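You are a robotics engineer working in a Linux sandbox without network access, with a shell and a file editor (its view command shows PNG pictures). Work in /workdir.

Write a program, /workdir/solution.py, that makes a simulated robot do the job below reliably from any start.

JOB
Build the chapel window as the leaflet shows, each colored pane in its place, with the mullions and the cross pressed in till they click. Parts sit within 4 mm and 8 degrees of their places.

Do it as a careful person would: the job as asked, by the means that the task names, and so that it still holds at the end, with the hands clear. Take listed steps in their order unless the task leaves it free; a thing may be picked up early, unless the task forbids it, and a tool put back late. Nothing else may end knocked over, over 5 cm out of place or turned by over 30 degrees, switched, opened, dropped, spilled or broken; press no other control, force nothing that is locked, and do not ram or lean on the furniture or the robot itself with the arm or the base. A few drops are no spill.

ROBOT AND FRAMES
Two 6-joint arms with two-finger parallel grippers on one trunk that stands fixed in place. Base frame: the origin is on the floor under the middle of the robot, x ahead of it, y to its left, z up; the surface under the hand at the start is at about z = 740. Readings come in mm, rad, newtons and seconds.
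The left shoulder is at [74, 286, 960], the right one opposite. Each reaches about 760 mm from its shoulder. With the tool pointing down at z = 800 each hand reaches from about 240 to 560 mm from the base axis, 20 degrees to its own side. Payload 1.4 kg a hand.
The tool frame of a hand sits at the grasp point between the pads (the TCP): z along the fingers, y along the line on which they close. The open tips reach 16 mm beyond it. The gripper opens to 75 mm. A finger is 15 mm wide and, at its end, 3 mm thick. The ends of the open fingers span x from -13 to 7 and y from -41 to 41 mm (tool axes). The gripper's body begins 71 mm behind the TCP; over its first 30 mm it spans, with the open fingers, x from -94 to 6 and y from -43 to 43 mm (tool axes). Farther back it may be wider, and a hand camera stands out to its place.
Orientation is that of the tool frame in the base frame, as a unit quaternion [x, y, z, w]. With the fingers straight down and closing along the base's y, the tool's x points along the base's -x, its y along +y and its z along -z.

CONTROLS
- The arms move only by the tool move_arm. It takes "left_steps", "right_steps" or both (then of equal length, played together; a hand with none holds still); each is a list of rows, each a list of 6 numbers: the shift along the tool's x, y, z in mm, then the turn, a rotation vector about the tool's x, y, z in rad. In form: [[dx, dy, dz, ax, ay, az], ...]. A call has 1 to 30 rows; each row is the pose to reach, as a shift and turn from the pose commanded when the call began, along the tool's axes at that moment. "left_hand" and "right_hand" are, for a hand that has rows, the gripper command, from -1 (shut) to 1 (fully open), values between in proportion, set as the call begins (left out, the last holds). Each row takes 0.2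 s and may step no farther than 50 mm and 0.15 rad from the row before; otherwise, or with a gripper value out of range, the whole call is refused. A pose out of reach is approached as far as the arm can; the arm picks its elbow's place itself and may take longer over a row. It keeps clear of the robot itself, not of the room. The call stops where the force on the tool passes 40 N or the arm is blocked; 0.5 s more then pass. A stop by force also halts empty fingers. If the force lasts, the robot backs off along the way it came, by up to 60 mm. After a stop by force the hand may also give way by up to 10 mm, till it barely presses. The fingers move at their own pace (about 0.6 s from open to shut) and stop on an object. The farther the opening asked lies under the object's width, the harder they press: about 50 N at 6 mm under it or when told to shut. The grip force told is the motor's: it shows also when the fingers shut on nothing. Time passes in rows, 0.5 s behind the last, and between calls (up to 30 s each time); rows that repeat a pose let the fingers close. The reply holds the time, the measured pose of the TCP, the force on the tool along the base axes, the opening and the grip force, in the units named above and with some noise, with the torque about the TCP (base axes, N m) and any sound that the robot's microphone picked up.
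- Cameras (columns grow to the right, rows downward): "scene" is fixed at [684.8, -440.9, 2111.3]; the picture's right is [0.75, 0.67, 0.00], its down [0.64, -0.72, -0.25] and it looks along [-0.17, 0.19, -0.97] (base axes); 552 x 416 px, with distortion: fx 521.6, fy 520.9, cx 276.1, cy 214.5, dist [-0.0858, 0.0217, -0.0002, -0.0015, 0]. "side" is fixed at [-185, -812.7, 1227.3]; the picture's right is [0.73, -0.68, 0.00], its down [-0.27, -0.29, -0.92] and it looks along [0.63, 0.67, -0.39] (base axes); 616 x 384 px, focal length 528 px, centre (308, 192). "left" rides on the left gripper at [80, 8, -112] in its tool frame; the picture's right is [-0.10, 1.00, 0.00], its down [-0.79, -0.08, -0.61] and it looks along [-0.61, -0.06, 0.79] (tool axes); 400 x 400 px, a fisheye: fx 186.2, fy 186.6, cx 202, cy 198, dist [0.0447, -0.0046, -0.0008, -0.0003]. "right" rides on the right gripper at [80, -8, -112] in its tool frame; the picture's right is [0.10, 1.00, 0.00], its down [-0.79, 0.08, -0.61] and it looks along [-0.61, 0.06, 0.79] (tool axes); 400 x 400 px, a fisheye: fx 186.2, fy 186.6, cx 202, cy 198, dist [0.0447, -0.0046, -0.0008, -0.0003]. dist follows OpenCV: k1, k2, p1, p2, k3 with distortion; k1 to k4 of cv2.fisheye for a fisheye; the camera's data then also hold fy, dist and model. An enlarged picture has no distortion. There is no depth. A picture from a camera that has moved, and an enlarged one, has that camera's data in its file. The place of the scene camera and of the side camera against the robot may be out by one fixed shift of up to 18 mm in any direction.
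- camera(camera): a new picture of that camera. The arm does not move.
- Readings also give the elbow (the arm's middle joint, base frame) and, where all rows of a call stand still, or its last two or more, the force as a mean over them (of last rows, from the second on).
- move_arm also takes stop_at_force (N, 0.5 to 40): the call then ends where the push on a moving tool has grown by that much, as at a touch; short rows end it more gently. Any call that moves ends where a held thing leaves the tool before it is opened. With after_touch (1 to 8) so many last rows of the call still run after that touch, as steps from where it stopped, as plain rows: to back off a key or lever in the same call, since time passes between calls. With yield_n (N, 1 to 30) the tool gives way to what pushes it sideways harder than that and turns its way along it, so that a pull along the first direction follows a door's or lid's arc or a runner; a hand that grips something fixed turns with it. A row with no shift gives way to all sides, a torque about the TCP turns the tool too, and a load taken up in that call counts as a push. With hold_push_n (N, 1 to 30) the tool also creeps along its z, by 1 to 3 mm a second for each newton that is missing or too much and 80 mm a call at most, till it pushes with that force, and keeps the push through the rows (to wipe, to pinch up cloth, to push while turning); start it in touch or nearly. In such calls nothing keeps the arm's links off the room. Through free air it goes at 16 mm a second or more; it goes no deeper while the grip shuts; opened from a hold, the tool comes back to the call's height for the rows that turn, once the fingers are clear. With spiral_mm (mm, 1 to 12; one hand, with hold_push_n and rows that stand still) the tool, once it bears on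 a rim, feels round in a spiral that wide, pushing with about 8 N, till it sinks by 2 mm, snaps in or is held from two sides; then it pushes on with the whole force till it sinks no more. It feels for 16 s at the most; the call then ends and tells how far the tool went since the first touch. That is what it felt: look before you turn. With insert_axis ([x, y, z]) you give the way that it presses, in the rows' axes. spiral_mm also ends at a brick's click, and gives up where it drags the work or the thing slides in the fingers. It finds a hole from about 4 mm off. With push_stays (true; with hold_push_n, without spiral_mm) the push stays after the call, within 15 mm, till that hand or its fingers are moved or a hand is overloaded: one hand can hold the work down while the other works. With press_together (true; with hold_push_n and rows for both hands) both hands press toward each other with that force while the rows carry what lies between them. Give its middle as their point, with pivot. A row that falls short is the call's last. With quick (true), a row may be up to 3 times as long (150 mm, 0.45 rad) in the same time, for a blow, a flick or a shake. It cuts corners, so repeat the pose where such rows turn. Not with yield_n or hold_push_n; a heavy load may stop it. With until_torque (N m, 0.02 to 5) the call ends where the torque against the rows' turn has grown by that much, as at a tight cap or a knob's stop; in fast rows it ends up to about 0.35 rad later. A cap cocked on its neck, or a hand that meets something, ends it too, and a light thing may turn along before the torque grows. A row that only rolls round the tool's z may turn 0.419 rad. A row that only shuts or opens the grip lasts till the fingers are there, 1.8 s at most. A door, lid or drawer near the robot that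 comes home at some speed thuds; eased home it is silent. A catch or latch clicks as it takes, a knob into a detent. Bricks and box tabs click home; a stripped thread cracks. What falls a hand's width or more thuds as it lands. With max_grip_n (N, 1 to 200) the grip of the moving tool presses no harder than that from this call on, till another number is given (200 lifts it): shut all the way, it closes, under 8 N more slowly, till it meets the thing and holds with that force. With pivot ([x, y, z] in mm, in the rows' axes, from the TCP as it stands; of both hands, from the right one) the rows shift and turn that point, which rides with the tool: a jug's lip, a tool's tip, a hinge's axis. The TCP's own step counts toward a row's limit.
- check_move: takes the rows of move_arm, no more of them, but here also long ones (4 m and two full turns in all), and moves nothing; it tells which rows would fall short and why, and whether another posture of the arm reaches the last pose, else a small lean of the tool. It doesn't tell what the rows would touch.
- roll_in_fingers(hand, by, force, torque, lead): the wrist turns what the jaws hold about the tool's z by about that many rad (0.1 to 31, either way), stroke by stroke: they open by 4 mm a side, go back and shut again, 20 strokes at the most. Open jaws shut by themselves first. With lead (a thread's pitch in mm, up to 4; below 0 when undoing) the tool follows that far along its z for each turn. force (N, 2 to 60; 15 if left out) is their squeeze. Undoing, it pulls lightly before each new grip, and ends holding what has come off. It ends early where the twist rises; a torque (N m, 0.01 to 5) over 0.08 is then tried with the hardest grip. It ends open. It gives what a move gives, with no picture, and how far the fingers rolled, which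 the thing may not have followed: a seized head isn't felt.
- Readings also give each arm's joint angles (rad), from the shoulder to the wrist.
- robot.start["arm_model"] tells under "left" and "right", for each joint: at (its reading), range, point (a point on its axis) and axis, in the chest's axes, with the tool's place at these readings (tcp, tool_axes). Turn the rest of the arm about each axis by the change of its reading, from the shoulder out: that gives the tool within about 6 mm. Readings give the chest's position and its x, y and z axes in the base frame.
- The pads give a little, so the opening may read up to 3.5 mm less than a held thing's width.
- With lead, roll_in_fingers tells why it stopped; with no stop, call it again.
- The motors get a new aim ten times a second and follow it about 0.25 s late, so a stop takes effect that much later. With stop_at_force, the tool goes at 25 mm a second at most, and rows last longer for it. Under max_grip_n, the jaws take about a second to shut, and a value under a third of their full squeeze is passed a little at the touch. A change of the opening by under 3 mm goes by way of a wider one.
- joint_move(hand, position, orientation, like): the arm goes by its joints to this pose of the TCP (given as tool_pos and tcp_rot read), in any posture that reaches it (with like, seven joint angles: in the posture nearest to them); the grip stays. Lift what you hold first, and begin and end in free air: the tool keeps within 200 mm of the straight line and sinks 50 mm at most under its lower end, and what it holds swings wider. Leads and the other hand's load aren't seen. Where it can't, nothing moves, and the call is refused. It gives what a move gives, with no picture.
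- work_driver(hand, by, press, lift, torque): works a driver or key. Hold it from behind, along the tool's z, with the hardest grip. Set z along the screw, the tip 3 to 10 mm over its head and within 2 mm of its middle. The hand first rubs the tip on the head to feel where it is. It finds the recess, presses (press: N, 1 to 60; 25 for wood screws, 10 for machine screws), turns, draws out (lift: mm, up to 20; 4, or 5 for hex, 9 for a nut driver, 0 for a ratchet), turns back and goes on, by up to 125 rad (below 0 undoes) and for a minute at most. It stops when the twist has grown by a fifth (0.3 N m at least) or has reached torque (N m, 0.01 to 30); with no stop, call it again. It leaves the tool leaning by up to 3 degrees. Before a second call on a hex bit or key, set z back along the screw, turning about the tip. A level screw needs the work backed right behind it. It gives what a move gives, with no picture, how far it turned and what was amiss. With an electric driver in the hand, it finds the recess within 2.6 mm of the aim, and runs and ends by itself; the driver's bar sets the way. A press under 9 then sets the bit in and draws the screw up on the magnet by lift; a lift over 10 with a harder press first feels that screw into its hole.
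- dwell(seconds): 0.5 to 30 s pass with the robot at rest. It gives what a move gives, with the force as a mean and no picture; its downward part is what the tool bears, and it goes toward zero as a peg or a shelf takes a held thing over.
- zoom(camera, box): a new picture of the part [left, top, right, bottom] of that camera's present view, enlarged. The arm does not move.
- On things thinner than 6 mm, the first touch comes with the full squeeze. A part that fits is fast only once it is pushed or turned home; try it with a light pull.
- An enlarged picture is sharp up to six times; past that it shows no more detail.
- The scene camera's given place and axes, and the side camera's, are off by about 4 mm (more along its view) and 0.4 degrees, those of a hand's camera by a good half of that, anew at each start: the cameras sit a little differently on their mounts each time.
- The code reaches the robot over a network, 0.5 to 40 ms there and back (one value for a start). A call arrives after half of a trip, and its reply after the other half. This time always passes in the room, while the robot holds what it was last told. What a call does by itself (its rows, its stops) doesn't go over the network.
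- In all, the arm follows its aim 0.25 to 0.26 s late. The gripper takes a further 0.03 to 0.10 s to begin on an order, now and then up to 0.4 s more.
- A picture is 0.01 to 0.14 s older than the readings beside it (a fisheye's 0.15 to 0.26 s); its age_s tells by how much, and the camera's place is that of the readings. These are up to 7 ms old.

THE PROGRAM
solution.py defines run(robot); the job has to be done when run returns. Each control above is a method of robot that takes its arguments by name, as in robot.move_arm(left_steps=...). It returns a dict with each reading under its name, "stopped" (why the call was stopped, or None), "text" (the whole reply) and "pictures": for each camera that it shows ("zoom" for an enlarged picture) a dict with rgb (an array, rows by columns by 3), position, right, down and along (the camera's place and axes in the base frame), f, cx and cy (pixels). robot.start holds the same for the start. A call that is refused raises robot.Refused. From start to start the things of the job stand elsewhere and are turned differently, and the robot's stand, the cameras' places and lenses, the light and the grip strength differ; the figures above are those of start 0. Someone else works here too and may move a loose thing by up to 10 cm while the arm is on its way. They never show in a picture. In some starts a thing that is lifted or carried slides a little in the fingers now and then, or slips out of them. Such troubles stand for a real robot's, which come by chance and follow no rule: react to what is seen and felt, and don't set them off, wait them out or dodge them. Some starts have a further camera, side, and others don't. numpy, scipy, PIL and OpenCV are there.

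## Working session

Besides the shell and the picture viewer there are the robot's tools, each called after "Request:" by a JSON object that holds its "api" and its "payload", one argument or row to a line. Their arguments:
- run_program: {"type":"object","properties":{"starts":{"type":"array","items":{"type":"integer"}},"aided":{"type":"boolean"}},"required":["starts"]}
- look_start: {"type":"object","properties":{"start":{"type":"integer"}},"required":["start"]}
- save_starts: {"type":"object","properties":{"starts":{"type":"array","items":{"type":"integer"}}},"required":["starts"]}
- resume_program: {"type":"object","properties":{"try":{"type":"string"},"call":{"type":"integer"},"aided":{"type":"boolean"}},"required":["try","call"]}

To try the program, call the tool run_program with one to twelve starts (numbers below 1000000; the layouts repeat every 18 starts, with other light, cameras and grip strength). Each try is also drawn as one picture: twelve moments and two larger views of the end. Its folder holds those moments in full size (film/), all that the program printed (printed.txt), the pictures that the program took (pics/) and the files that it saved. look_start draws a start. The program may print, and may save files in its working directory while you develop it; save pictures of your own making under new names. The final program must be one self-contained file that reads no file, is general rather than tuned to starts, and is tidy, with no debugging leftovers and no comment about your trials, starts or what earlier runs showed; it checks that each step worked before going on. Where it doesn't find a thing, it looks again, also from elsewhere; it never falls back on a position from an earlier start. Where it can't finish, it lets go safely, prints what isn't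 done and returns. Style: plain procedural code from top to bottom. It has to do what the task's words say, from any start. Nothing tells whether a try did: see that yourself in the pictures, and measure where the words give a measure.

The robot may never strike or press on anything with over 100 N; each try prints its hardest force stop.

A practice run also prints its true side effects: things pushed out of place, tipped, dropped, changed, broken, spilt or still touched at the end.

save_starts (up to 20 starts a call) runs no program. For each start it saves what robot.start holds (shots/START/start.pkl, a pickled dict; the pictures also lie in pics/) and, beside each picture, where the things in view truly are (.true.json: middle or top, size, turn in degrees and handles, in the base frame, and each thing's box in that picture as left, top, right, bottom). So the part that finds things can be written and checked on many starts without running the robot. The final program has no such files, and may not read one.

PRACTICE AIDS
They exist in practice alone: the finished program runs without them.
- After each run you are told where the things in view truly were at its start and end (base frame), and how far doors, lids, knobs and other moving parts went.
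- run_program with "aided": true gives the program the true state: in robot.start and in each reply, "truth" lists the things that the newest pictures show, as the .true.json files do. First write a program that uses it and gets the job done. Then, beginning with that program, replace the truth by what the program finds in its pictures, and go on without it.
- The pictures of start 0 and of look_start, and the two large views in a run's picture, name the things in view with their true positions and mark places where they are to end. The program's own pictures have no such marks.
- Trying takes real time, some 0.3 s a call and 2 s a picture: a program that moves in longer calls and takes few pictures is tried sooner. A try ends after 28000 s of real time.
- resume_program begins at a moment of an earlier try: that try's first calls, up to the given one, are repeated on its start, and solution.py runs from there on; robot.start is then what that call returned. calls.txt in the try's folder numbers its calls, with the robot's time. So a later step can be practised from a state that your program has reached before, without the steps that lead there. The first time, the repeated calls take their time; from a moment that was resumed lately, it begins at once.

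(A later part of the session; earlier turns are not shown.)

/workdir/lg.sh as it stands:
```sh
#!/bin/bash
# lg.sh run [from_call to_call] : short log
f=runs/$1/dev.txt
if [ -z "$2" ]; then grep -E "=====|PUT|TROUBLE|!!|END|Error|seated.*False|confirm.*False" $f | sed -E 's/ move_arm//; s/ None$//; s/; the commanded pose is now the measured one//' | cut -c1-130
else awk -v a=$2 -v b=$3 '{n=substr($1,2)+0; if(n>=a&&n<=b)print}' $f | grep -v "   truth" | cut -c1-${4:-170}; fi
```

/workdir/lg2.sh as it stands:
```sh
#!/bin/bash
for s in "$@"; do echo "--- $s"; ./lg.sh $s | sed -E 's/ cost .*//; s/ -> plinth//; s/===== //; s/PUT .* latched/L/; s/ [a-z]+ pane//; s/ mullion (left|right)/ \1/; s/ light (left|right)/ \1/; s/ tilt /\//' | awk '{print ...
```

```bash
cd /workdir && cat src/p6_look.py
```

```text
# ---------------------------------------------------------------- keeping track of things and arms

def doubt(key, spread):
    """Grow the uncertainty of an arm's joint offsets or of a thing's pose."""
    if key not in belief.slots:
        belief.slots[key] = len(belief.cover) + np.arange(6)
        belief.cover = np.pad(belief.cover, (0, 6))
    rows = belief.slots[key]
    belief.cover[rows, rows] += np.square(spread)


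def group(base):
    """A thing and all that stands on it."""
    return [name for name, thing in things.items() if thing["base"] == base]


def picture(arm):
    view = make_view(arm.hand, arm.robot.camera(camera=arm.hand)["pictures"][arm.hand])
    view["pose"] = arm.tool @ arm.mount
    return view


def close_up(arm, view, points):
    """An enlarged picture of the part of a hand's view that holds the points."""
    pixels = project(view, points)
    half = np.clip(np.ptp(pixels, axis=0).max() / 2 + 8, 34, 120)
    middle = np.clip((pixels.min(0) + pixels.max(0)) / 2, half + 20, 380 - half)
    box = np.r_[middle - half, middle + half].tolist()
    zoom = make_view(arm.hand, arm.robot.zoom(camera=arm.hand, box=box)["pictures"]["zoom"])
    zoom["pose"] = view["pose"]
    return zoom


def sight(arm, base, views, turns=(0.0,), enough=0.5):
    """Fit a group to a hand's pictures, and share the correction between the things and the arms."""
    names, before, centre = group(base), things[base]["pose"], things[base]["pose"][:3, 3]
    doubt(arm.hand, [0.001] * 6)
    slopes = np.zeros((6, len(belief.cover)))
    slopes[:, belief.slots[base]] = np.eye(6)
    slopes[:, belief.slots[arm.hand]] = -jacobian(arm.hand, arm.joints, centre)
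    expected = slopes @ belief.cover @ slopes.T + np.diag([0.5] * 3 + [0.001] * 3) ** 2
    fits = []
    for angle in turns:
        flip = before @ turn(Z, angle) @ inverse(before)
        move_things(names, flip)
        fits.append((*fit(names, views, centre, np.linalg.cholesky(expected)), flip))
        move_things(names, inverse(flip))
    move, found, left, flip = max(fits, key=lambda result: result[1])
    if found < enough:
        return False
    move_things(names, flip)
    seen_from = inverse(move @ things[base]["pose"]) @ arm.tool
    gain = belief.cover @ slopes.T @ inverse(expected)
    change = gain @ step_between(shift(*centre), move @ shift(*centre))
    belief.cover += gain @ (left @ left.T - expected) @ gain.T
    for key, rows in belief.slots.items():
        if key in arms:
            arms[key].offset = arms[key].offset + change[rows]
        elif group(key):
            move_things(group(key), correction(change[rows], things[key]["pose"][:3, 3]))
    exact = joints_for(arm.hand, things[base]["pose"] @ seen_from) - arm.read
    arm.offset = exact if abs(exact - arm.offset).max() < 0.03 else arm.offset
    follow_arm(arm)
    for view in views:
        view["pose"] = arm.tool @ arm.mount
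    return True


def refit(name, views, frame, spreads, enough=0.4):
    """Fit one part alone, free to shift and turn in a frame; a wider spread has to fit clearly better."""
    axes, best, most = np.kron(np.eye(2), frame[:3, :3]), None, 0.0
    for spread, margin in zip(spreads, (0.0, 0.04, 0.2)):
        if most + margin < 1:
            move, found, _ = fit([name], views, frame[:3, 3], axes * spread)
            if found > max(enough, most + margin):
                best = move
            most = max(most, found)
    if best is not None:
        move_things([name], best)
    return best is not None


def find_mount(arm, view):
    """Correct the camera's place on the hand by where it sees the fingers."""
    names = [arm.hand + " finger+", arm.hand + " finger-"]
    move, found, _ = fit(names, [view], arm.tool[:3, 3], np.eye(6)[:, :3] * 2.5)
    if found > 0.5:
        arm.mount = inverse(move @ arm.tool) @ arm.tool @ arm.mount


# ---------------------------------------------------------------- finding the things

def rider(shape_name, pose):
    return {"shape": shape_name, "pose": pose}


KIT = {
    "plinth": {},
    "pane rack": {f"pane {k + 1}": rider("tinted pane", shift(x, y, RACK_FLOOR)) for k, (x, y) in enumerate(PANE_SLOTS)},
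    "mullion rack": {f"mullion {k + 1}": rider("mullion", shift(x, y, RACK_FLOOR)) for k, (x, y) in enumerate(RACK_SOCKETS)},
    "gable": {},
    "holder": {"cross": rider("cross", shift(z=RACK_FLOOR))},
    "light 1": {},
    "light 2": {},
}
RACKS = ("plinth", "pane rack", "mullion rack", "holder")
NOWHERE = shift(z=-500)
LOOK_ALIKE_TURNS = {"plinth": (0, np.pi), "holder": (0, np.pi / 2)}


def places_for(base, view, count):
    """Where a picture may show a thing with what stands on it, leaving out places that are taken."""
    back = inverse(things[base]["pose"])
    members = [rider(things[name]["shape"], back @ things[name]["pose"]) for name in group(base)]
    yaws = [0.0] if kind_of(base) == "light" else np.arange(0, 180, 15 if base == "holder" else 5) * DEG
    places = [pose for _, pose in likely_places(view, members, yaws, count + 4)]
    return [pose for pose in places if gaps(apply(pose, [(0, 0, 12)]), 0, [base, *SIDE])[0] > 5][:count]


def set_down(base, pose):
    """Believe a group to stand at a pose, and forget what was known of its place."""
    move_things(group(base), pose @ inverse(things[base]["pose"]))
    doubt(base, [0] * 6)
    belief.cover[belief.slots[base]] = belief.cover[:, belief.slots[base]] = 0


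def scene_view():
    """A picture from above, with the camera's place set right by the things that are known."""
    view = make_view("scene", arms["left"].robot.camera(camera="scene")["pictures"]["scene"])
    names = [name for base in RACKS if base not in belief.lost for name in group(base)]
    if names:
        move, found, _ = fit(names, [view], np.array([*TABLE_MIDDLE, TABLE]), np.diag([10, 10, 8, 0.005, 0.005, 0.01]))
        view["pose"] = inverse(move) @ view["pose"] if found > 0.4 else view["pose"]
    return view


def look_over(point, distance=290, swing=0.0, slant=15 * DEG):
    """Take a picture of a point with the hand that gets there best."""
    views = [(*viewpoint(arm, point, distance, swing, slant), arm) for arm in arms.values() if not arm.held]
    joints, cost, arm = min(views, key=lambda view: view[1] + abs(point[1] - 300 * SIDE[view[2].hand]) / 300)
    if not np.isfinite(cost):
        raise Trouble("no hand gets a view of the place")
    travel(arm, joints)
    return arm, picture(arm)


def confirm(base):
    """Check from near by that a thing is about where it is believed to be."""
    doubt(base, [10, 10, 0, 0, 0, 0 if kind_of(base) == "light" else 0.06 + 0.15 * (base == "holder")])
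    for swing in (0.0, 0.7):
        arm, view = look_over(things[base]["pose"][:3, 3] + [0, 0, 30], swing=swing)
        if sight(arm, base, [view], LOOK_ALIKE_TURNS.get(base, (0,))):
            return True
    return False


def search_views(near):
    """Pictures of the table: from above with the arms parked, and then from the hands."""
    for arm in arms.values():
        travel(arm, PARKED)
    yield scene_view()
    points = [np.array([x, y, TABLE]) for x in (330, 560) for y in (-330, -110, 110, 330)]
    for point in sorted(points, key=lambda point: length(point - near)):
        yield look_over(point, 330)[1]


def search_rack(base):
    """Look for a thing that stands upright, but not where it was believed to."""
    tried, believed = [], things[base]["pose"]
    for view in search_views(believed[:3, 3]):
        for pose in places_for(base, view, 2):
            if sum(length(pose[:3, 3] - other) < 25 for other in tried) < 2:
                tried.append(pose[:3, 3])
                set_down(base, pose)
                if confirm(base):
                    return
                set_down(base, believed)
    raise Trouble(f"the {base} was not found", base)


def middle_of(name):
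    points = SHAPES[things[name]["shape"]]["points"]
    return apply(things[name]["pose"], [(points.min(0) + points.max(0)) / 2])[0]


def outline_of(name):
    return apply(things[name]["pose"], SHAPES[things[name]["shape"]]["points"])


def best_pose(name, poses, views, spread):
    """Fit a part from several poses and keep the best; gives the share of its outline that was found."""
    fits = []
    for pose in poses:
        things[name]["pose"] = pose
        move, found, _ = fit([name], views, middle_of(name), np.diag(spread))
        move_things([name], move)
        fits.append((found * (gaps(middle_of(name)[None] + [0, 0, 5], 0, [name, *SIDE])[0] > 0), move @ pose))
    found, things[name]["pose"] = max(fits, key=lambda result: result[0])
    return found


def bed_down(name):
    """Square up a part that lies about as it would at rest, and put it on what is just under it."""
    pose, middle = things[name]["pose"], middle_of(name)
    ups = (RESTS[kind_of(name)][:, None] @ SYMMETRIES[kind_of(name)])[..., 2, :3].reshape(-1, 3) @ pose[:3, :3].T
    tilt = np.cross(ups[ups[:, 2].argmax()], [0, 0, 1])
    level = length(tilt) < 0.08
    move_things([name], correction(np.r_[0, 0, 0, tilt * level], middle))
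    gap = gaps(outline_of(name), 0, [name, *SIDE]).min()
    set_down(name, shift(z=-gap * (abs(gap) < 10)) @ things[name]["pose"])
    doubt(name, [3, 3, 0, 0, 0, 0.03] if level else [3, 3, 1, 0.03, 0.03, 0.03])


def sight_racks(arm, view, point):
    """Set a hand's place right by the racks round a point."""
    for base in RACKS:
        if length((things[base]["pose"][:3, 3] - point)[:2]) < 250 and base not in belief.lost:
            sight(arm, base, [view])


def look_near(point, swing, slant):
    arm, view = look_over(point, 240, swing, slant)
    sight_racks(arm, view, point)
    return arm, view


def pin_down(name, arm, view, swing):
    """Tell from close-ups of its ends which way up a part lies, and check its pose from another side."""
    if kind_of(name) != "light":
        heights = SHAPES[things[name]["shape"]]["points"][:, 2]
        ends = [close_up(arm, view, outline_of(name)[heights == z]) for z in (heights.min(), heights.max())]
        half = shift(z=heights.max() / 2)
        turns = half @ turn(X, np.array([0, 0, 180, 180]) * DEG) @ turn(Z, np.array([0, 90, 0, 90]) * DEG) @ inverse(half)
        if best_pose(name, things[name]["pose"] @ turns, ends, [1, 1, 3, 0.02, 0.02, 0.02]) < 0.55:
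            return False
    bed_down(name)
    arm, view = look_over(middle_of(name), 240, swing + 0.7, 35 * DEG)
    return sight(arm, name, [view, close_up(arm, view, outline_of(name))], enough=0.55)


def still_there(name):
    """Look for a part about where it is believed to be: it may have shifted, or stick askew."""
    believed, middle = things[name]["pose"], middle_of(name)
    arm, view = look_near(middle, 0.0, 30 * DEG)
    for wobble, enough in ((0.01, 0.88), (0.2, 0.65)):
        moves = chance.normal(size=(16, 6)) * [6, 6, 6, wobble, wobble, 0.2]
        poses = [correction(move, middle) @ believed for move in moves]
        if best_pose(name, poses, [view], [5, 5, 5, 0.4 * wobble, 0.4 * wobble, 0.08]) > enough:
            return pin_down(name, arm, view, 0.0)
    return False


def locate(name, point, swing):
    """Look near a point for a part that may lie in any way."""
    arm, view = look_near(point, swing, (15 + 20 * abs(swing)) * DEG)
    for pixels in stray_patches(view, SHAPES[things[name]["shape"]]["solids"][0]["paint"], point)[:2]:
        middle = pixels.mean(0)
        zoom = close_up(arm, view, at_height(view, middle + 1.5 * (pixels - middle), 0))
        for wobble, enough in ((0.0, 0.6), (0.3, 0.65)):
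            things[name]["pose"] = NOWHERE
            poses = likely_poses(zoom, name, project(zoom, at_height(view, [middle], 0))[0], wobble)
            if best_pose(name, poses, [zoom], [2, 2, 6, 0.01 + wobble / 3, 0.01 + wobble / 3, 0.06]) > enough:
                return pin_down(name, arm, view, swing)
    return False


def search_part(name):
    """Look for a part that has fallen or was moved: where it last was, and then wherever its paint shows."""
    things[name]["base"], last, tried = name, belief.worked_at, []
    if things[name]["pose"][2, 3] > 0:
        last = belief.worked_at = np.r_[middle_of(name)[:2], TABLE + 15]
        if still_there(name):
            return
    things[name]["pose"] = NOWHERE
    for view in search_views(last):
        patches = stray_patches(view, SHAPES[things[name]["shape"]]["solids"][0]["paint"], last)
        for point in [at_height(view, [pixels.mean(0)], 15)[0] for pixels in patches[:2]] + [last] * (not tried):
            visits = sum(length(point - other) < 40 for other in tried)
            tried.append(point)
            if visits < 3 and locate(name, point, (0.0, -0.7, 0.5)[visits]):
                return
            things[name]["pose"] = NOWHERE
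    raise Trouble(f"{name} was not found", name)


def find_stands(view):
    """The leaflet's stand, and one that turns its back on the robot, rise behind the kit."""
    for name, facing in (("leaflet stand", -90), ("other stand", 90)):
        taken = [thing["pose"][:3, 3] for thing in things.values() if thing["shape"] == "stand"]
        yaws, fits = (facing + np.arange(-24, 25, 4)) * DEG, []
        for _, pose in likely_places(view, [rider("stand", np.eye(4))], yaws, 4, (755, 50), (195, 650), 8.0):
            if all(length(pose[:3, 3] - other) > 300 for other in taken):
                things[name] = {"shape": "stand", "pose": pose, "base": name}
                move, found, _ = fit([name], [view], pose[:3, 3], np.eye(6)[:, [0, 1, 5]] * [25, 25, 0.06])
                fits.append((found, move @ pose))
        if fits:
            things[name]["pose"] = max(fits, key=lambda result: result[0])[1]


def name_panes():
    """Tell by its paint which pane stands in each slot of the rack."""
    paints, names = [paint for row in PANE_ROWS for paint in row], list(KIT["pane rack"])
    probes = [(x, 0, z) for x in range(-22, 23, 4) for z in (28, 33, 38)]
    match = np.zeros((len(paints), len(names)))
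    for count, swing in enumerate((0.0, 0.7, -0.7)):
        arm, view = look_over(things["pane rack"]["pose"][:3, 3] + [0, 0, 30], swing=swing)
        if not sight(arm, "pane rack", [view]):
            raise Trouble("the pane rack is not where it was", "pane rack")
        pixels = np.array([project(view, apply(things[name]["pose"], probes)) for name in names])
        match += np.array([sample(paint_map(view, paint), pixels).mean(1) for paint in paints])
        chosen = linear_sum_assignment(-match)
        if np.sort(match[chosen])[1] > 0.35 * (count + 1):
            break
    for k, slot in zip(*chosen):
        things[names[slot]]["shape"] = paints[k] + " pane"


def wake(robot):
    """Set up the models of the arms, and of their cameras."""
    for hand in SIDE:
        arms[hand] = make_arm(robot, hand)
        doubt(hand, [0.02, 0.02, 0.02, 0.04, 0.04, 0.04])
    things["shelf"] = {"shape": "shelf", "pose": np.eye(4), "base": "shelf"}
    note(robot.start)
    for arm in arms.values():
        view = make_view(arm.hand, robot.start["pictures"][arm.hand])
        learn_cast(view)
        find_mount(arm, view)


def survey():
    """Find the kit: roughly from above, with the arms parked, and then from near by."""
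    for arm in arms.values():
        travel(arm, PARKED)
    view = scene_view()
    learn_cast(view)
    find_stands(view)
    for base, riders in KIT.items():
        things[base] = {"shape": base.rstrip(" 12"), "pose": np.eye(4), "base": base}
        things.update({name: dict(part, base=base) for name, part in riders.items()})
        set_down(base, NOWHERE)
        for pose in places_for(base, view, 1):
            set_down(base, pose)
    for base in KIT:
        if things[base]["pose"][2, 3] < 0 or not confirm(base):
            set_down(base, NOWHERE)
            belief.lost.append(base)
```

```bash
cd /workdir && cat src/p7_job.py
```

```text
# ---------------------------------------------------------------- handling a part

def top_of(name):
    return apply(things[name]["pose"], [(0, 0, SHAPES[things[name]["shape"]]["points"][:, 2].max())])[0]


def inspect(arm, name):
    """Look at a part that stands ahead of the hand."""
    view, base = picture(arm), things[name]["base"]
    if not sight(arm, base, [view]):
        raise Trouble(f"the {base} is not where it was", base)
    turned = things[name]["pose"] @ turn(Z, np.pi / 2)
    if base == "holder" and gold_covered(view, turned) > gold_covered(view, things[name]["pose"]):
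        things[name]["pose"] = turned
        raise Trouble("the cross stands the other way")
    if base != name and not refit(name, [view], things[name]["pose"] @ shift(z=8), [(0.8, 0.6, 0.1, 0.02, 0.01, 0.02)]):
        raise Trouble(f"{name} is not in the {base}", name)


def check_grip(arm, views):
    """See how the held part sits in the fingers: it may have slid down or swung between the pads."""
    spreads = [(1, 0.6, 1, 0.008, 0.007, 0.008), (1.2, 0.6, 6, 0.008, 0.01, 0.008), (10, 0.6, 12, 0.008, 0.25, 0.008)]
    if arm.opening < arm.width / 2:
        raise Trouble(f"{arm.held} has left the hand")
    plumb = arm.tool @ shift(z=5) @ turn(Y, np.arctan2(arm.tool[2, 0], arm.tool[2, 2]))
    seen = refit(arm.held, views, plumb, spreads)
    arm.grip = inverse(arm.tool) @ things[arm.held]["pose"]
    return seen


def grab(move):
    """Shut the fingers on a part."""
    arm, name, width = move.arm, move.name, move.grip[1]

    def goal(rise=0.0):
        return shift(z=rise) @ things[name]["pose"] @ move.grasp

    belief.tried.append((name, arm.hand, move.grip))
    above = outline_of(name)[:, 2].max() - apply(goal(), [(6, 0, 16)])[0, 2] + 18
    travel(arm, joints_for(arm.hand, goal(above)), gape(width))
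    inspect(arm, name)
    settle(arm, goal(above - 5), TIPS, 2.0, 0.03)
    slide(arm, goal(4))
    sight(arm, things[name]["base"], [picture(arm)])
    settle(arm, goal(), TIPS, 0.8, 0.015)
    if length(step_between(goal(), arm.tool)[:3]) > 6:
        raise Trouble(f"the hand does not get to {name}", name)
    set_fingers(arm, 0)
    if not max(0.8, width - 4.5) < arm.opening < width + 3:
        set_fingers(arm, gape(width))
        raise Trouble(f"the fingers did not close on {name}", name)
    miss = step_between(goal(), arm.tool)
    arm.held, arm.width, things[name]["base"] = name, arm.opening, arm.hand
    arm.grip = inverse(move.grasp @ from_step(miss * [1, 0, 1, 0, 1, 0]))
    for place in STEPS:
        place.part = None if place.part == name else place.part


def catches_due():
    return sum(place.catch for place in STEPS if place.part)


def press_home(arm, catches):
    """Push straight down, harder each time, till so many catches have been heard to take; then ease off."""
    for push in (3.0, 4.5, 6.0):
        drive(arm, [joints_for(arm.hand, shift(z=-1.5) @ arm.tool)], push)
        if belief.latched >= catches:
            break
    if push > 3:
        drive(arm, [arm.joints], 3.0)


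def press_on_top(arm, name):
    """Press a part home with the shut finger tips."""
    set_fingers(arm, 0)
    corners = np.array([(6, 0, 15.6), (-7.4, 0, 15.6)])
    tip = corners[apply(arm.tool, corners)[:, 2].argmin()]
    goal = shift(*top_of(name) - apply(arm.tool, [tip])[0]) @ arm.tool
    for _ in range(3):
        slide(arm, shift(z=6) @ goal)
        settle(arm, shift(z=4) @ goal, tip, 1.0, 0.05)
        slide(arm, goal)
        press_home(arm, catches_due())
        if belief.latched >= catches_due():
            break
    lift(arm, 25)


def let_go(arm, place):
    """Open the fingers, draw back, and check that the part sits in its place."""
    name, arm.held = arm.held, None
    things[name].update(base="plinth", pose=place_pose(place))
    place.part = name
    set_fingers(arm, arm.width + 10)
    lift(arm, 50)
    if not is_seated(arm, name):
        things[name]["pose"], place.part = place_pose(place, place.entry), None
        raise Trouble(f"{name} does not sit in its place", name)


def is_seated(arm, name):
    """Look at a part that was just let go: from where the hand is, and then from other sides."""
    for swing in (None, 0.0, 0.7, -0.7):
        arm, view = (arm, picture(arm)) if swing is None else look_over(middle_of(name), 230, swing, 30 * DEG)
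        if not sight(arm, "plinth", [view]):
            continue
        seat, views = things[name]["pose"], [view, close_up(arm, view, outline_of(name))]
        seen = refit(name, views, seat, [(1, 1, 1.5, 0.02, 0.02, 0.02), (2, 2, 6, 0.05, 0.05, 0.03)], 0.5)
        off = abs(outline_of(name) - apply(seat, SHAPES[things[name]["shape"]]["points"]))
        if not seen or off.max() > 3.5 or kind_of(name) in ("pane", "mullion"):
            things[name]["pose"] = seat
        if seen and off.max() < {"cross": 6, "mullion": 12}.get(kind_of(name), 3.5):
            return True
    return False


def best_twist(arm, place):
    """The turn, among those that leave the held part as it is, with which it goes to a place best."""
    turns = SYMMETRIES[kind_of(arm.held)]
    costs = working_costs(arm, place_pose(place, place.release + 2) @ turns @ inverse(arm.grip), arm.width + 10, 0.2)
    if not np.isfinite(costs.min()):
        raise Trouble(f"{arm.held} can't be put there as it is held")
    return turns[costs.argmin()]


def leave(arm, spot):
    """Lower the held part till it is felt to touch the table, and leave it there."""
    name, pose = arm.held, spot.pose @ best_twist(arm, spot)
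    belief.worked_at = spot.pose[:3, 3]
    travel(arm, joints_for(arm.hand, shift(z=28) @ pose @ inverse(arm.grip)))
    view = picture(arm)
    check_grip(arm, [view, close_up(arm, view, outline_of(name))])
    sight_racks(arm, view, spot.pose[:3, 3])
    slide(arm, shift(z=14) @ pose @ inverse(arm.grip))
    settle(arm, shift(z=11) @ pose @ inverse(arm.grip), TIPS, 2.0, 0.012)
    for drop in (8, 7, 7, 7):
        height = middle_of(name)[2]
        dip(arm, middle_of(name), drop, 0.8)
        if height - middle_of(name)[2] < drop - 3:
            break
    arm.held, things[name]["base"] = None, name
    set_down(name, shift(*(things[name]["pose"] - pose)[:2, 3]) @ pose)
    doubt(name, [4, 4, 0, 0, 0, 0.04])
    set_fingers(arm, arm.width + 10)
    lift(arm, 50)


def put(arm, place):
    """Take the held part to its place in the window, guided by the hand's camera, and leave it there."""
    name, twist = arm.held, best_twist(arm, place)
    foot, dropped = apply(inverse(twist), [(0, 0, 0)]), place.release > 0 and not place.catch

    def goal(rise):
        return place_pose(place, rise) @ twist @ inverse(arm.grip)

    def foot_now():
        return apply(things[name]["pose"], foot)[0]

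    def height():
        return foot_now()[2] - place_pose(place)[2, 3]

    def look():
        view = picture(arm)
        mouth = apply(place_pose(place, place.entry), circle(place.span, 0, corners=8))
        views = [view, close_up(arm, view, np.vstack([mouth, outline_of(name) if dropped else foot_now()]))]
        if not check_grip(arm, views):
            raise Trouble(f"{name} is not seen in the hand")
        if not sight(arm, "plinth", views):
            raise Trouble("the plinth is not where it was", "plinth")
        if place.on == "gable":
            refit("gable", views, things["gable"]["pose"], [(1.2, 0.6, 0.3, 0.01, 0.002, 0.005)])

    def line_up(aside):
        slide(arm, goal(place.entry + 9))
        for count in range(5):
            lean = shoulder_lean(arm, foot_now())
            across = lean * min(8.5, place.entry + 7 - place.release) + aside * unit((foot_now() - (arm.tool @ arm.mount)[:3, 3])[:2])
            was_there = settle(arm, shift(*across) @ goal(place.entry + 6), apply(arm.grip, foot)[0], 0.7, 0.012, lean)
            if count and was_there:
                break
            look()

    def enter():
        low = max(place.release, place.entry - 7)
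        for push, slack in ((0.0, 2.2), (0.0, 3.3), (0.3, 3.3)) if dropped else ((0.8, 2.2), (2.0, 2.2)):
            dip(arm, foot_now(), height() - low, push)
            if height() < low + slack:
                return True
        return False

    belief.worked_at = place_pose(place)[:3, 3]
    asides = (-40, 40) if name == "gable" and abs(arm.grip[1, 1]) > 0.7 else (0,)
    hovers = joints_for(arm.hand, goal(place.entry + 25) @ shift(y=np.array(asides)))
    travel(arm, hovers[leeway(hovers).argmax()])
    look()
    for aside in (0.0, 0.0, 1.4, -1.4):
        line_up(aside)
        if enter():
            break
    else:
        raise Trouble(f"{name} does not go in")
    if place.catch and not place.release:
        slide(arm, goal(0))
        press_home(arm, catches_due() + 1)
    let_go(arm, place)
    if place.catch and place.release:
        press_on_top(arm, name)


def carry_out(move):
    """Pick a part up and take it to the window, or to a spot on the table."""
    grab(move)
    slide(move.arm, shift(z=45) @ move.arm.tool)
    check_grip(move.arm, [picture(move.arm)])
    (put if move.place.on else leave)(move.arm, move.place)


# ---------------------------------------------------------------- the job

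MULLION_TOP = PLINTH_TOP - SOCKET_DEPTH + MULLION_LENGTH
WINDOW = SOCKETS[0][1]
STEPS = [
    *(make_place("light", shift(x, y, PLINTH_TOP - RECESS_DEPTH), "plinth", RECESS_DEPTH, span=25) for x, y in RECESSES),
    *(make_place("mullion", shift(x, y, PLINTH_TOP - SOCKET_DEPTH), "plinth", SOCKET_DEPTH, span=25, catch=True)
      for x, y in SOCKETS),
    *(make_place(paint + " pane", shift(x, WINDOW, z), "plinth", MULLION_TOP - z, MULLION_TOP - z - 3, span=42)
      for z, paints in zip(PLINTH_TOP + PANE_HEIGHT * np.arange(3), PANE_ROWS) for x, paint in zip((-64, 0, 64), paints)),
    make_place("gable", shift(0, WINDOW, MULLION_TOP - GABLE_DEPTH), "plinth", GABLE_DEPTH, GABLE_DEPTH + 1.5, span=110),
    make_place("cross", shift(z=GABLE_TOP - BOSS_DEPTH), "gable", BOSS_DEPTH, 5.0, span=22, catch=True),
]
MULLION_STEPS, GABLE_STEP = STEPS[2:6], STEPS[-2]
MOST_STEPS, MOST_FAILURES = 120, 10


def loose_parts(shape_name):
    placed = [place.part for place in STEPS]
    return [name for name, thing in things.items() if thing["shape"] == shape_name and name not in placed]


def next_move(place):
    """The next move towards filling a place: straight there, by way of the table, or to make room."""
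    names = loose_parts(place.shape)
    move = cheapest(direct_move(name, place) for name in names)
    if move.cost > 1.8:
        move = cheapest([move, move_by_table(names, place)])
    for name in names:
        if not np.isfinite(move.cost):
            points = [things[name]["pose"][:3, 3], place_pose(place)[:3, 3]]
            others = list(in_the_way(name, place, [other for other in loose_parts("mullion") if other != name]))
            move = move_by_table(others, MULLION_STEPS[-1], points) if others else move
    if not np.isfinite(move.cost):
        raise Trouble(f"no hand can take a {place.shape} to its place", names[0])
    return move


def set_aside(arm):
    """Leave the held part on the table, upright if that can be done."""
    spots = free_spots(arm.held, True)
    poses = np.array([spot.pose for spot in spots]).reshape(-1, 1, 4, 4) @ SYMMETRIES[kind_of(arm.held)]
    costs = (working_costs(arm, poses @ inverse(arm.grip), gape(arm.width)) + 4 * (1 - poses[..., 2, 2])).min(1)
    if not np.isfinite(costs).any():
        raise Trouble(f"there is no spot for {arm.held}")
    leave(arm, spots[costs.argmin()])


def loosest_mullion():
    """The place whose mullion stands farthest from true; those that were pressed again already count less."""
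    places, offs = [place for place in MULLION_STEPS if place.part], []
    arm, view = look_over(np.mean([top_of(place.part) for place in places], 0) - [0, 0, 50], 260, slant=35 * DEG)
    if not sight(arm, "plinth", [view]):
        raise Trouble("the plinth is not where it was", "plinth")
    for place in places:
        seat = things[place.part]["pose"] = place_pose(place)
        top = top_of(place.part)
        refit(place.part, [close_up(arm, view, [top - [0, 0, 25]]), view], seat @ shift(z=8),
              [(0.3, 0.3, 1, 0.006, 0.006, 0.01), (0.3, 0.3, 1, 0.04, 0.04, 0.02)])
        offs.append(top_of(place.part) - top)
    scores = [min(length(off), 3) - length((top_of(place.part) - belief.worked_at)[:2]) / 100
              - 2 * belief.reseated.count(place.part) for place, off in zip(places, offs)]
    return places[np.argmax(scores)]


def press_cross():
    """Come down on the cross once more with the shut finger tips, wherever the gable stands."""
    poses, costs = grasps_for(0, 0, 0, 0, 0, 0, 0)
    tools = shift(*top_of("gable") + [0, 0, 6]) @ turn(Z, np.arange(0, 360, 30) * DEG)[:, None] @ poses
    arm, costs = min(((arm, working_costs(arm, tools, 0) + costs) for arm in arms.values()), key=lambda way: way[1].min())
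    if np.isfinite(costs.min()):
        travel(arm, joints_for(arm.hand, shift(z=25) @ tools.reshape(-1, 4, 4)[costs.argmin()]), 20)
        inspect(arm, "gable")
        press_on_top(arm, "gable")


def secure():
    """A catch has let go or never took: press the cross again, or the likeliest mullion, with the gable off."""
    if len(belief.reseated) > 14:
        raise Trouble("a catch is open")
    if STEPS[-1].part and len(belief.reseated) % 6 == 0:
        things["gable"]["shape"] = GABLE_STEP.shape = "crown"
        things.pop("cross", None)
        belief.reseated.append("cross")
        press_cross()
        return
    if GABLE_STEP.part:
        move = move_by_table(["gable"], GABLE_STEP)
        if not np.isfinite(move.cost):
            raise Trouble("no hand can take the gable off")
        carry_out(move)
        return
    place, catches = loosest_mullion(), belief.latched + 1
    belief.reseated.append(place.part)
    move = direct_move(place.part, place, widths=[18])
    move = move if move.cost < 2.5 else direct_move(place.part, place)
    if np.isfinite(move.cost):
        grab(move)
        slide(move.arm, place_pose(place) @ inverse(move.arm.grip))
        press_home(move.arm, catches)
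        let_go(move.arm, place)


def recover(trouble):
    """Take the hands out of the work, and note what has to be looked for."""
    if trouble.missing and trouble.missing not in belief.lost:
        belief.lost.append(trouble.missing)
    for arm in arms.values():
        if arm.held:
            set_fingers(arm, 0)
        if arm.held and arm.opening < arm.width / 2:
            name, arm.held = arm.held, None
            belief.lost.insert(0, name)
            things[name]["base"] = name
            move_things([name], shift(z=min(0, TABLE + RACK_FLOOR - outline_of(name)[:, 2].min())))
        for place in MULLION_STEPS:
            if arm.held and length((things[arm.held]["pose"] - place_pose(place))[:3, 3]) < 4:
                let_go(arm, place)
        if clearance(arm.hand, arm.joints, arm.opening, load_of(arm)) < 15:
            lift(arm, 40)


def take_step(failures):
    """Do the next thing that the job needs; False when there is none left."""
    place = next((place for place in STEPS if not place.part), None)
    carrier = next((arm for arm in arms.values() if arm.held), None)
    if "plinth" not in things:
        survey()
    elif belief.lost:
        (search_rack if belief.lost[0] in RACKS else search_part)(belief.lost[0])
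        belief.lost.pop(0)
    elif loose_parts("tinted pane"):
        name_panes()
    elif carrier and things[carrier.held]["shape"] == place.shape and failures % 3:
        put(carrier, place)
    elif carrier:
        set_aside(carrier)
    elif belief.latched < catches_due():
        secure()
    elif place:
        belief.reseated.clear()
        carry_out(next_move(place))
    else:
        return False
    return True


def finish(robot):
    """Set down what is still held, take the hands away, and tell what is not done."""
    for arm in arms.values():
        try:
            if arm.held:
                set_aside(arm)
            travel(arm, PARKED)
        except (Trouble, robot.Refused) as error:
            print("The", arm.hand, "hand could not get clear:", error)
    left = [place.shape for place in STEPS if not place.part]
    if left:
        print("Not in place:", ", ".join(left))
    if belief.latched < catches_due():
        print("Not all catches have clicked home.")


def run(robot):
    wake(robot)
    trouble, failures, done = None, 0, 0
    for _ in range(MOST_STEPS):
        try:
            if trouble:
                recover(trouble)
            trouble = None
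            if not take_step(failures):
                break
        except (Trouble, robot.Refused) as error:
            trouble, failures = error if isinstance(error, Trouble) else Trouble(str(error)), failures + 1
        filled = sum(bool(place.part) for place in STEPS)
        if filled > done:
            done, failures = filled, 0
        if failures > MOST_FAILURES:
            break
    if trouble:
        print("Given up:", trouble)
    finish(robot)
```

```bash
cd /workdir && ./lg2.sh 033_start55 033_start69 033_start54 033_start53 033_start56 033_start65 033_start52 | grep -E "^---|pop|TROUBLE|END|False" | cut -c1-250
```

```text
--- 033_start55
[272] pane 9 right 5/32 ; [297] !! pop, thud ; [306] L 3
[411] pane 6 right 56/40 ; [468] 6 False ; [468] TROUBLE pane 6 does not sit in its place | 6 [(None, 65.4), (None, 65.3)]
[487] pane 7 right 56/40 ; [509] !! pop ; [512] L 3
[583] pane 6 -> [ 325. -167.] right 56/132 ; [599] TROUBLE the hand does not get 6 | missing pane 6 [(None, 65.4), (None, 70.1)]
[613] pane 6 -> [464. 208.] right 56/132 ; [631] TROUBLE the fingers did not close 6 | missing pane 6 [(None, 65.4), (None, 69.5)]
[645] pane 6 -> [407.  88.] right 56/132 ; [672] TROUBLE the fingers did not close 6 | missing pane 6 [(None, 65.4), (None, 69.8)]
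[686] pane 6 -> [335. 246.] right 56/132 ; [713] TROUBLE the fingers did not close 6 | missing pane 6 [(None, 65.4), (None, 69.3)]
[727] pane 6 -> [479. 177.] right 56/132 ; [754] TROUBLE the fingers did not close 6 | missing pane 6 [(None, 65.4), (None, 69.1)]
[815] pane 6 left 56/100 ; [850] !! pop, pop ; [854] L 2
[864] mullion 4 left 16/40 ; [877] !! snap ; [878] !! pop ; [879] !! snap ; [893] mullion 1 left 16/40 ; [909] !! snap ; [915] pane 1 right 56/40 ; [951] !! pop ; [955] L 3
[1108] cross cross -> gable right 10/56 ; [1143] !! pop, pop, pop, pop ; [1171] !! snap ; [1173] !! snap, snap, snap, snap ; [1175] L 5
[1178] END latched 5 filled 17 t 2654.9
--- 033_start69
[331] pane 6 right 56/32 ; [362] !! pop ; [366] L 3
[376] mullion 2 left 18/24 ; [387] !! snap ; [393] pane 3 right 56/40 ; [418] !! pop ; [422] L 3
[432] mullion 3 right 16/56 ; [443] !! snap ; [446] !! pop ; [459] mullion 4 left 16/64 ; [484] mullion 2 right 18/32 ; [499] !! pop ; [500] !! snap ; [518] mullion 1 left 18/24 ; [542] mullion 3 right 16/56 ; [554] !! snap ; [561] pane 7 right 5/40 
[665] pane 8 right 5/40 ; [689] !! pop ; [703] L 3
[713] mullion 4 left 16/64 ; [729] !! pop ; [738] mullion 3 left 16/56 ; [746] !! snap ; [759] mullion 1 right 18/24 ; [770] !! pop ; [771] !! snap ; [789] mullion 2 left 18/24 ; [802] !! pop ; [812] mullion 4 left 16/72 ; [819] !! snap ; [832] mulli
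[919] cross cross -> gable left 10/48 ; [921] TROUBLE the cross stands the other way | missing None [(None, 24.2), (None, 27.2)]
[925] cross cross -> gable right 10/48 ; [962] !! pop, pop, pop, pop ; [971] !! snap ; [989] L 1
[1174] END latched 5 filled 17 t 2534.4
--- 033_start54
[552] cross cross -> gable right 38/48 ; [575] !! snap, pop, pop, pop, pop ; [601] L 1
[654] mullion 3 right 18/24 ; [664] !! snap ; [677] mullion 1 left 18/32 ; [692] !! snap ; [708] mullion 2 right 18/24 ; [717] !! snap ; [718] !! pop ; [719] !! snap ; [730] mullion 4 right 18/24 ; [736] !! snap ; [741] gable crown left 26/56 ; [792]
[795] END latched 5 filled 17 t 1614.8
--- 033_start53
[67] light 1 left 38/40 ; [84] TROUBLE the hand does not get to light 1 | missing light 1 [(None, 52.2), (None, 74.8)]
[137] mullion 1 left 16/24 ; [166] !! snap ; [168] !! pop ; [170] L 0
[174] mullion 1 left 18/24 ; [181] !! snap ; [185] !! pop ; [191] mullion 1 right 18/40 ; [205] !! snap ; [211] mullion 2 left 16/32 ; [241] !! snap ; [243] !! pop ; [245] L 1
[250] mullion 2 right 18/32 ; [261] !! snap ; [267] mullion 3 left 16/48 ; [304] !! snap ; [306] !! pop ; [308] L 2
[376] pane 4 right 56/32 ; [410] !! pop ; [414] L 3
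[718] cross cross -> gable right 10/56 ; [748] !! pop, pop, pop, pop ; [758] !! snap ; [774] L 1
[966] END latched 5 filled 17 t 2037.2
--- 033_start56
[65] light 2 left 38/24 ; [68] TROUBLE the light 2 is not where it was | missing light 2 [(None, 52.6), (None, 74.9)]
[328] pane 2 right 56/24 ; [356] !! pop ; [360] L 3
[370] mullion 1 right 18/24 ; [380] !! pop ; [382] !! snap ; [399] mullion 2 right 18/24 ; [412] !! snap ; [418] pane 6 right 56/48 ; [457] L 4
[457] pane 3 right 56/40 ; [483] !! pop ; [486] L 3
[708] END latched 5 filled 17 t 1445.5
--- 033_start65
[357] pane 7 right 56/32 ; [380] !! pop ; [384] L 3
[391] mullion 4 left 18/32 ; [424] mullion 2 left 18/24 ; [440] !! snap ; [446] pane 1 right 56/24 ; [475] !! pop ; [479] L 3
[606] cross cross -> gable left 10/56 ; [640] !! pop, pop ; [641] !! pop, pop ; [649] !! snap ; [672] L 1
[735] mullion 2 left 18/24 ; [746] !! snap ; [747] !! pop ; [748] !! snap ; [762] mullion 4 right 18/24 ; [772] !! snap ; [785] mullion 3 right 18/32 ; [792] !! snap ; [805] mullion 1 right 18/24 ; [816] !! snap ; [822] gable crown left 26/56 ; [847]
[850] END latched 5 filled 17 t 1814.9
--- 033_start52
[548] cross cross -> gable right 10/56 ; [589] !! pop, pop, pop ; [597] !! pop, snap ; [631] L 1
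[657] !! snap, snap, snap, snap ; [661] END latched 5 filled 17 t 1339.3
```

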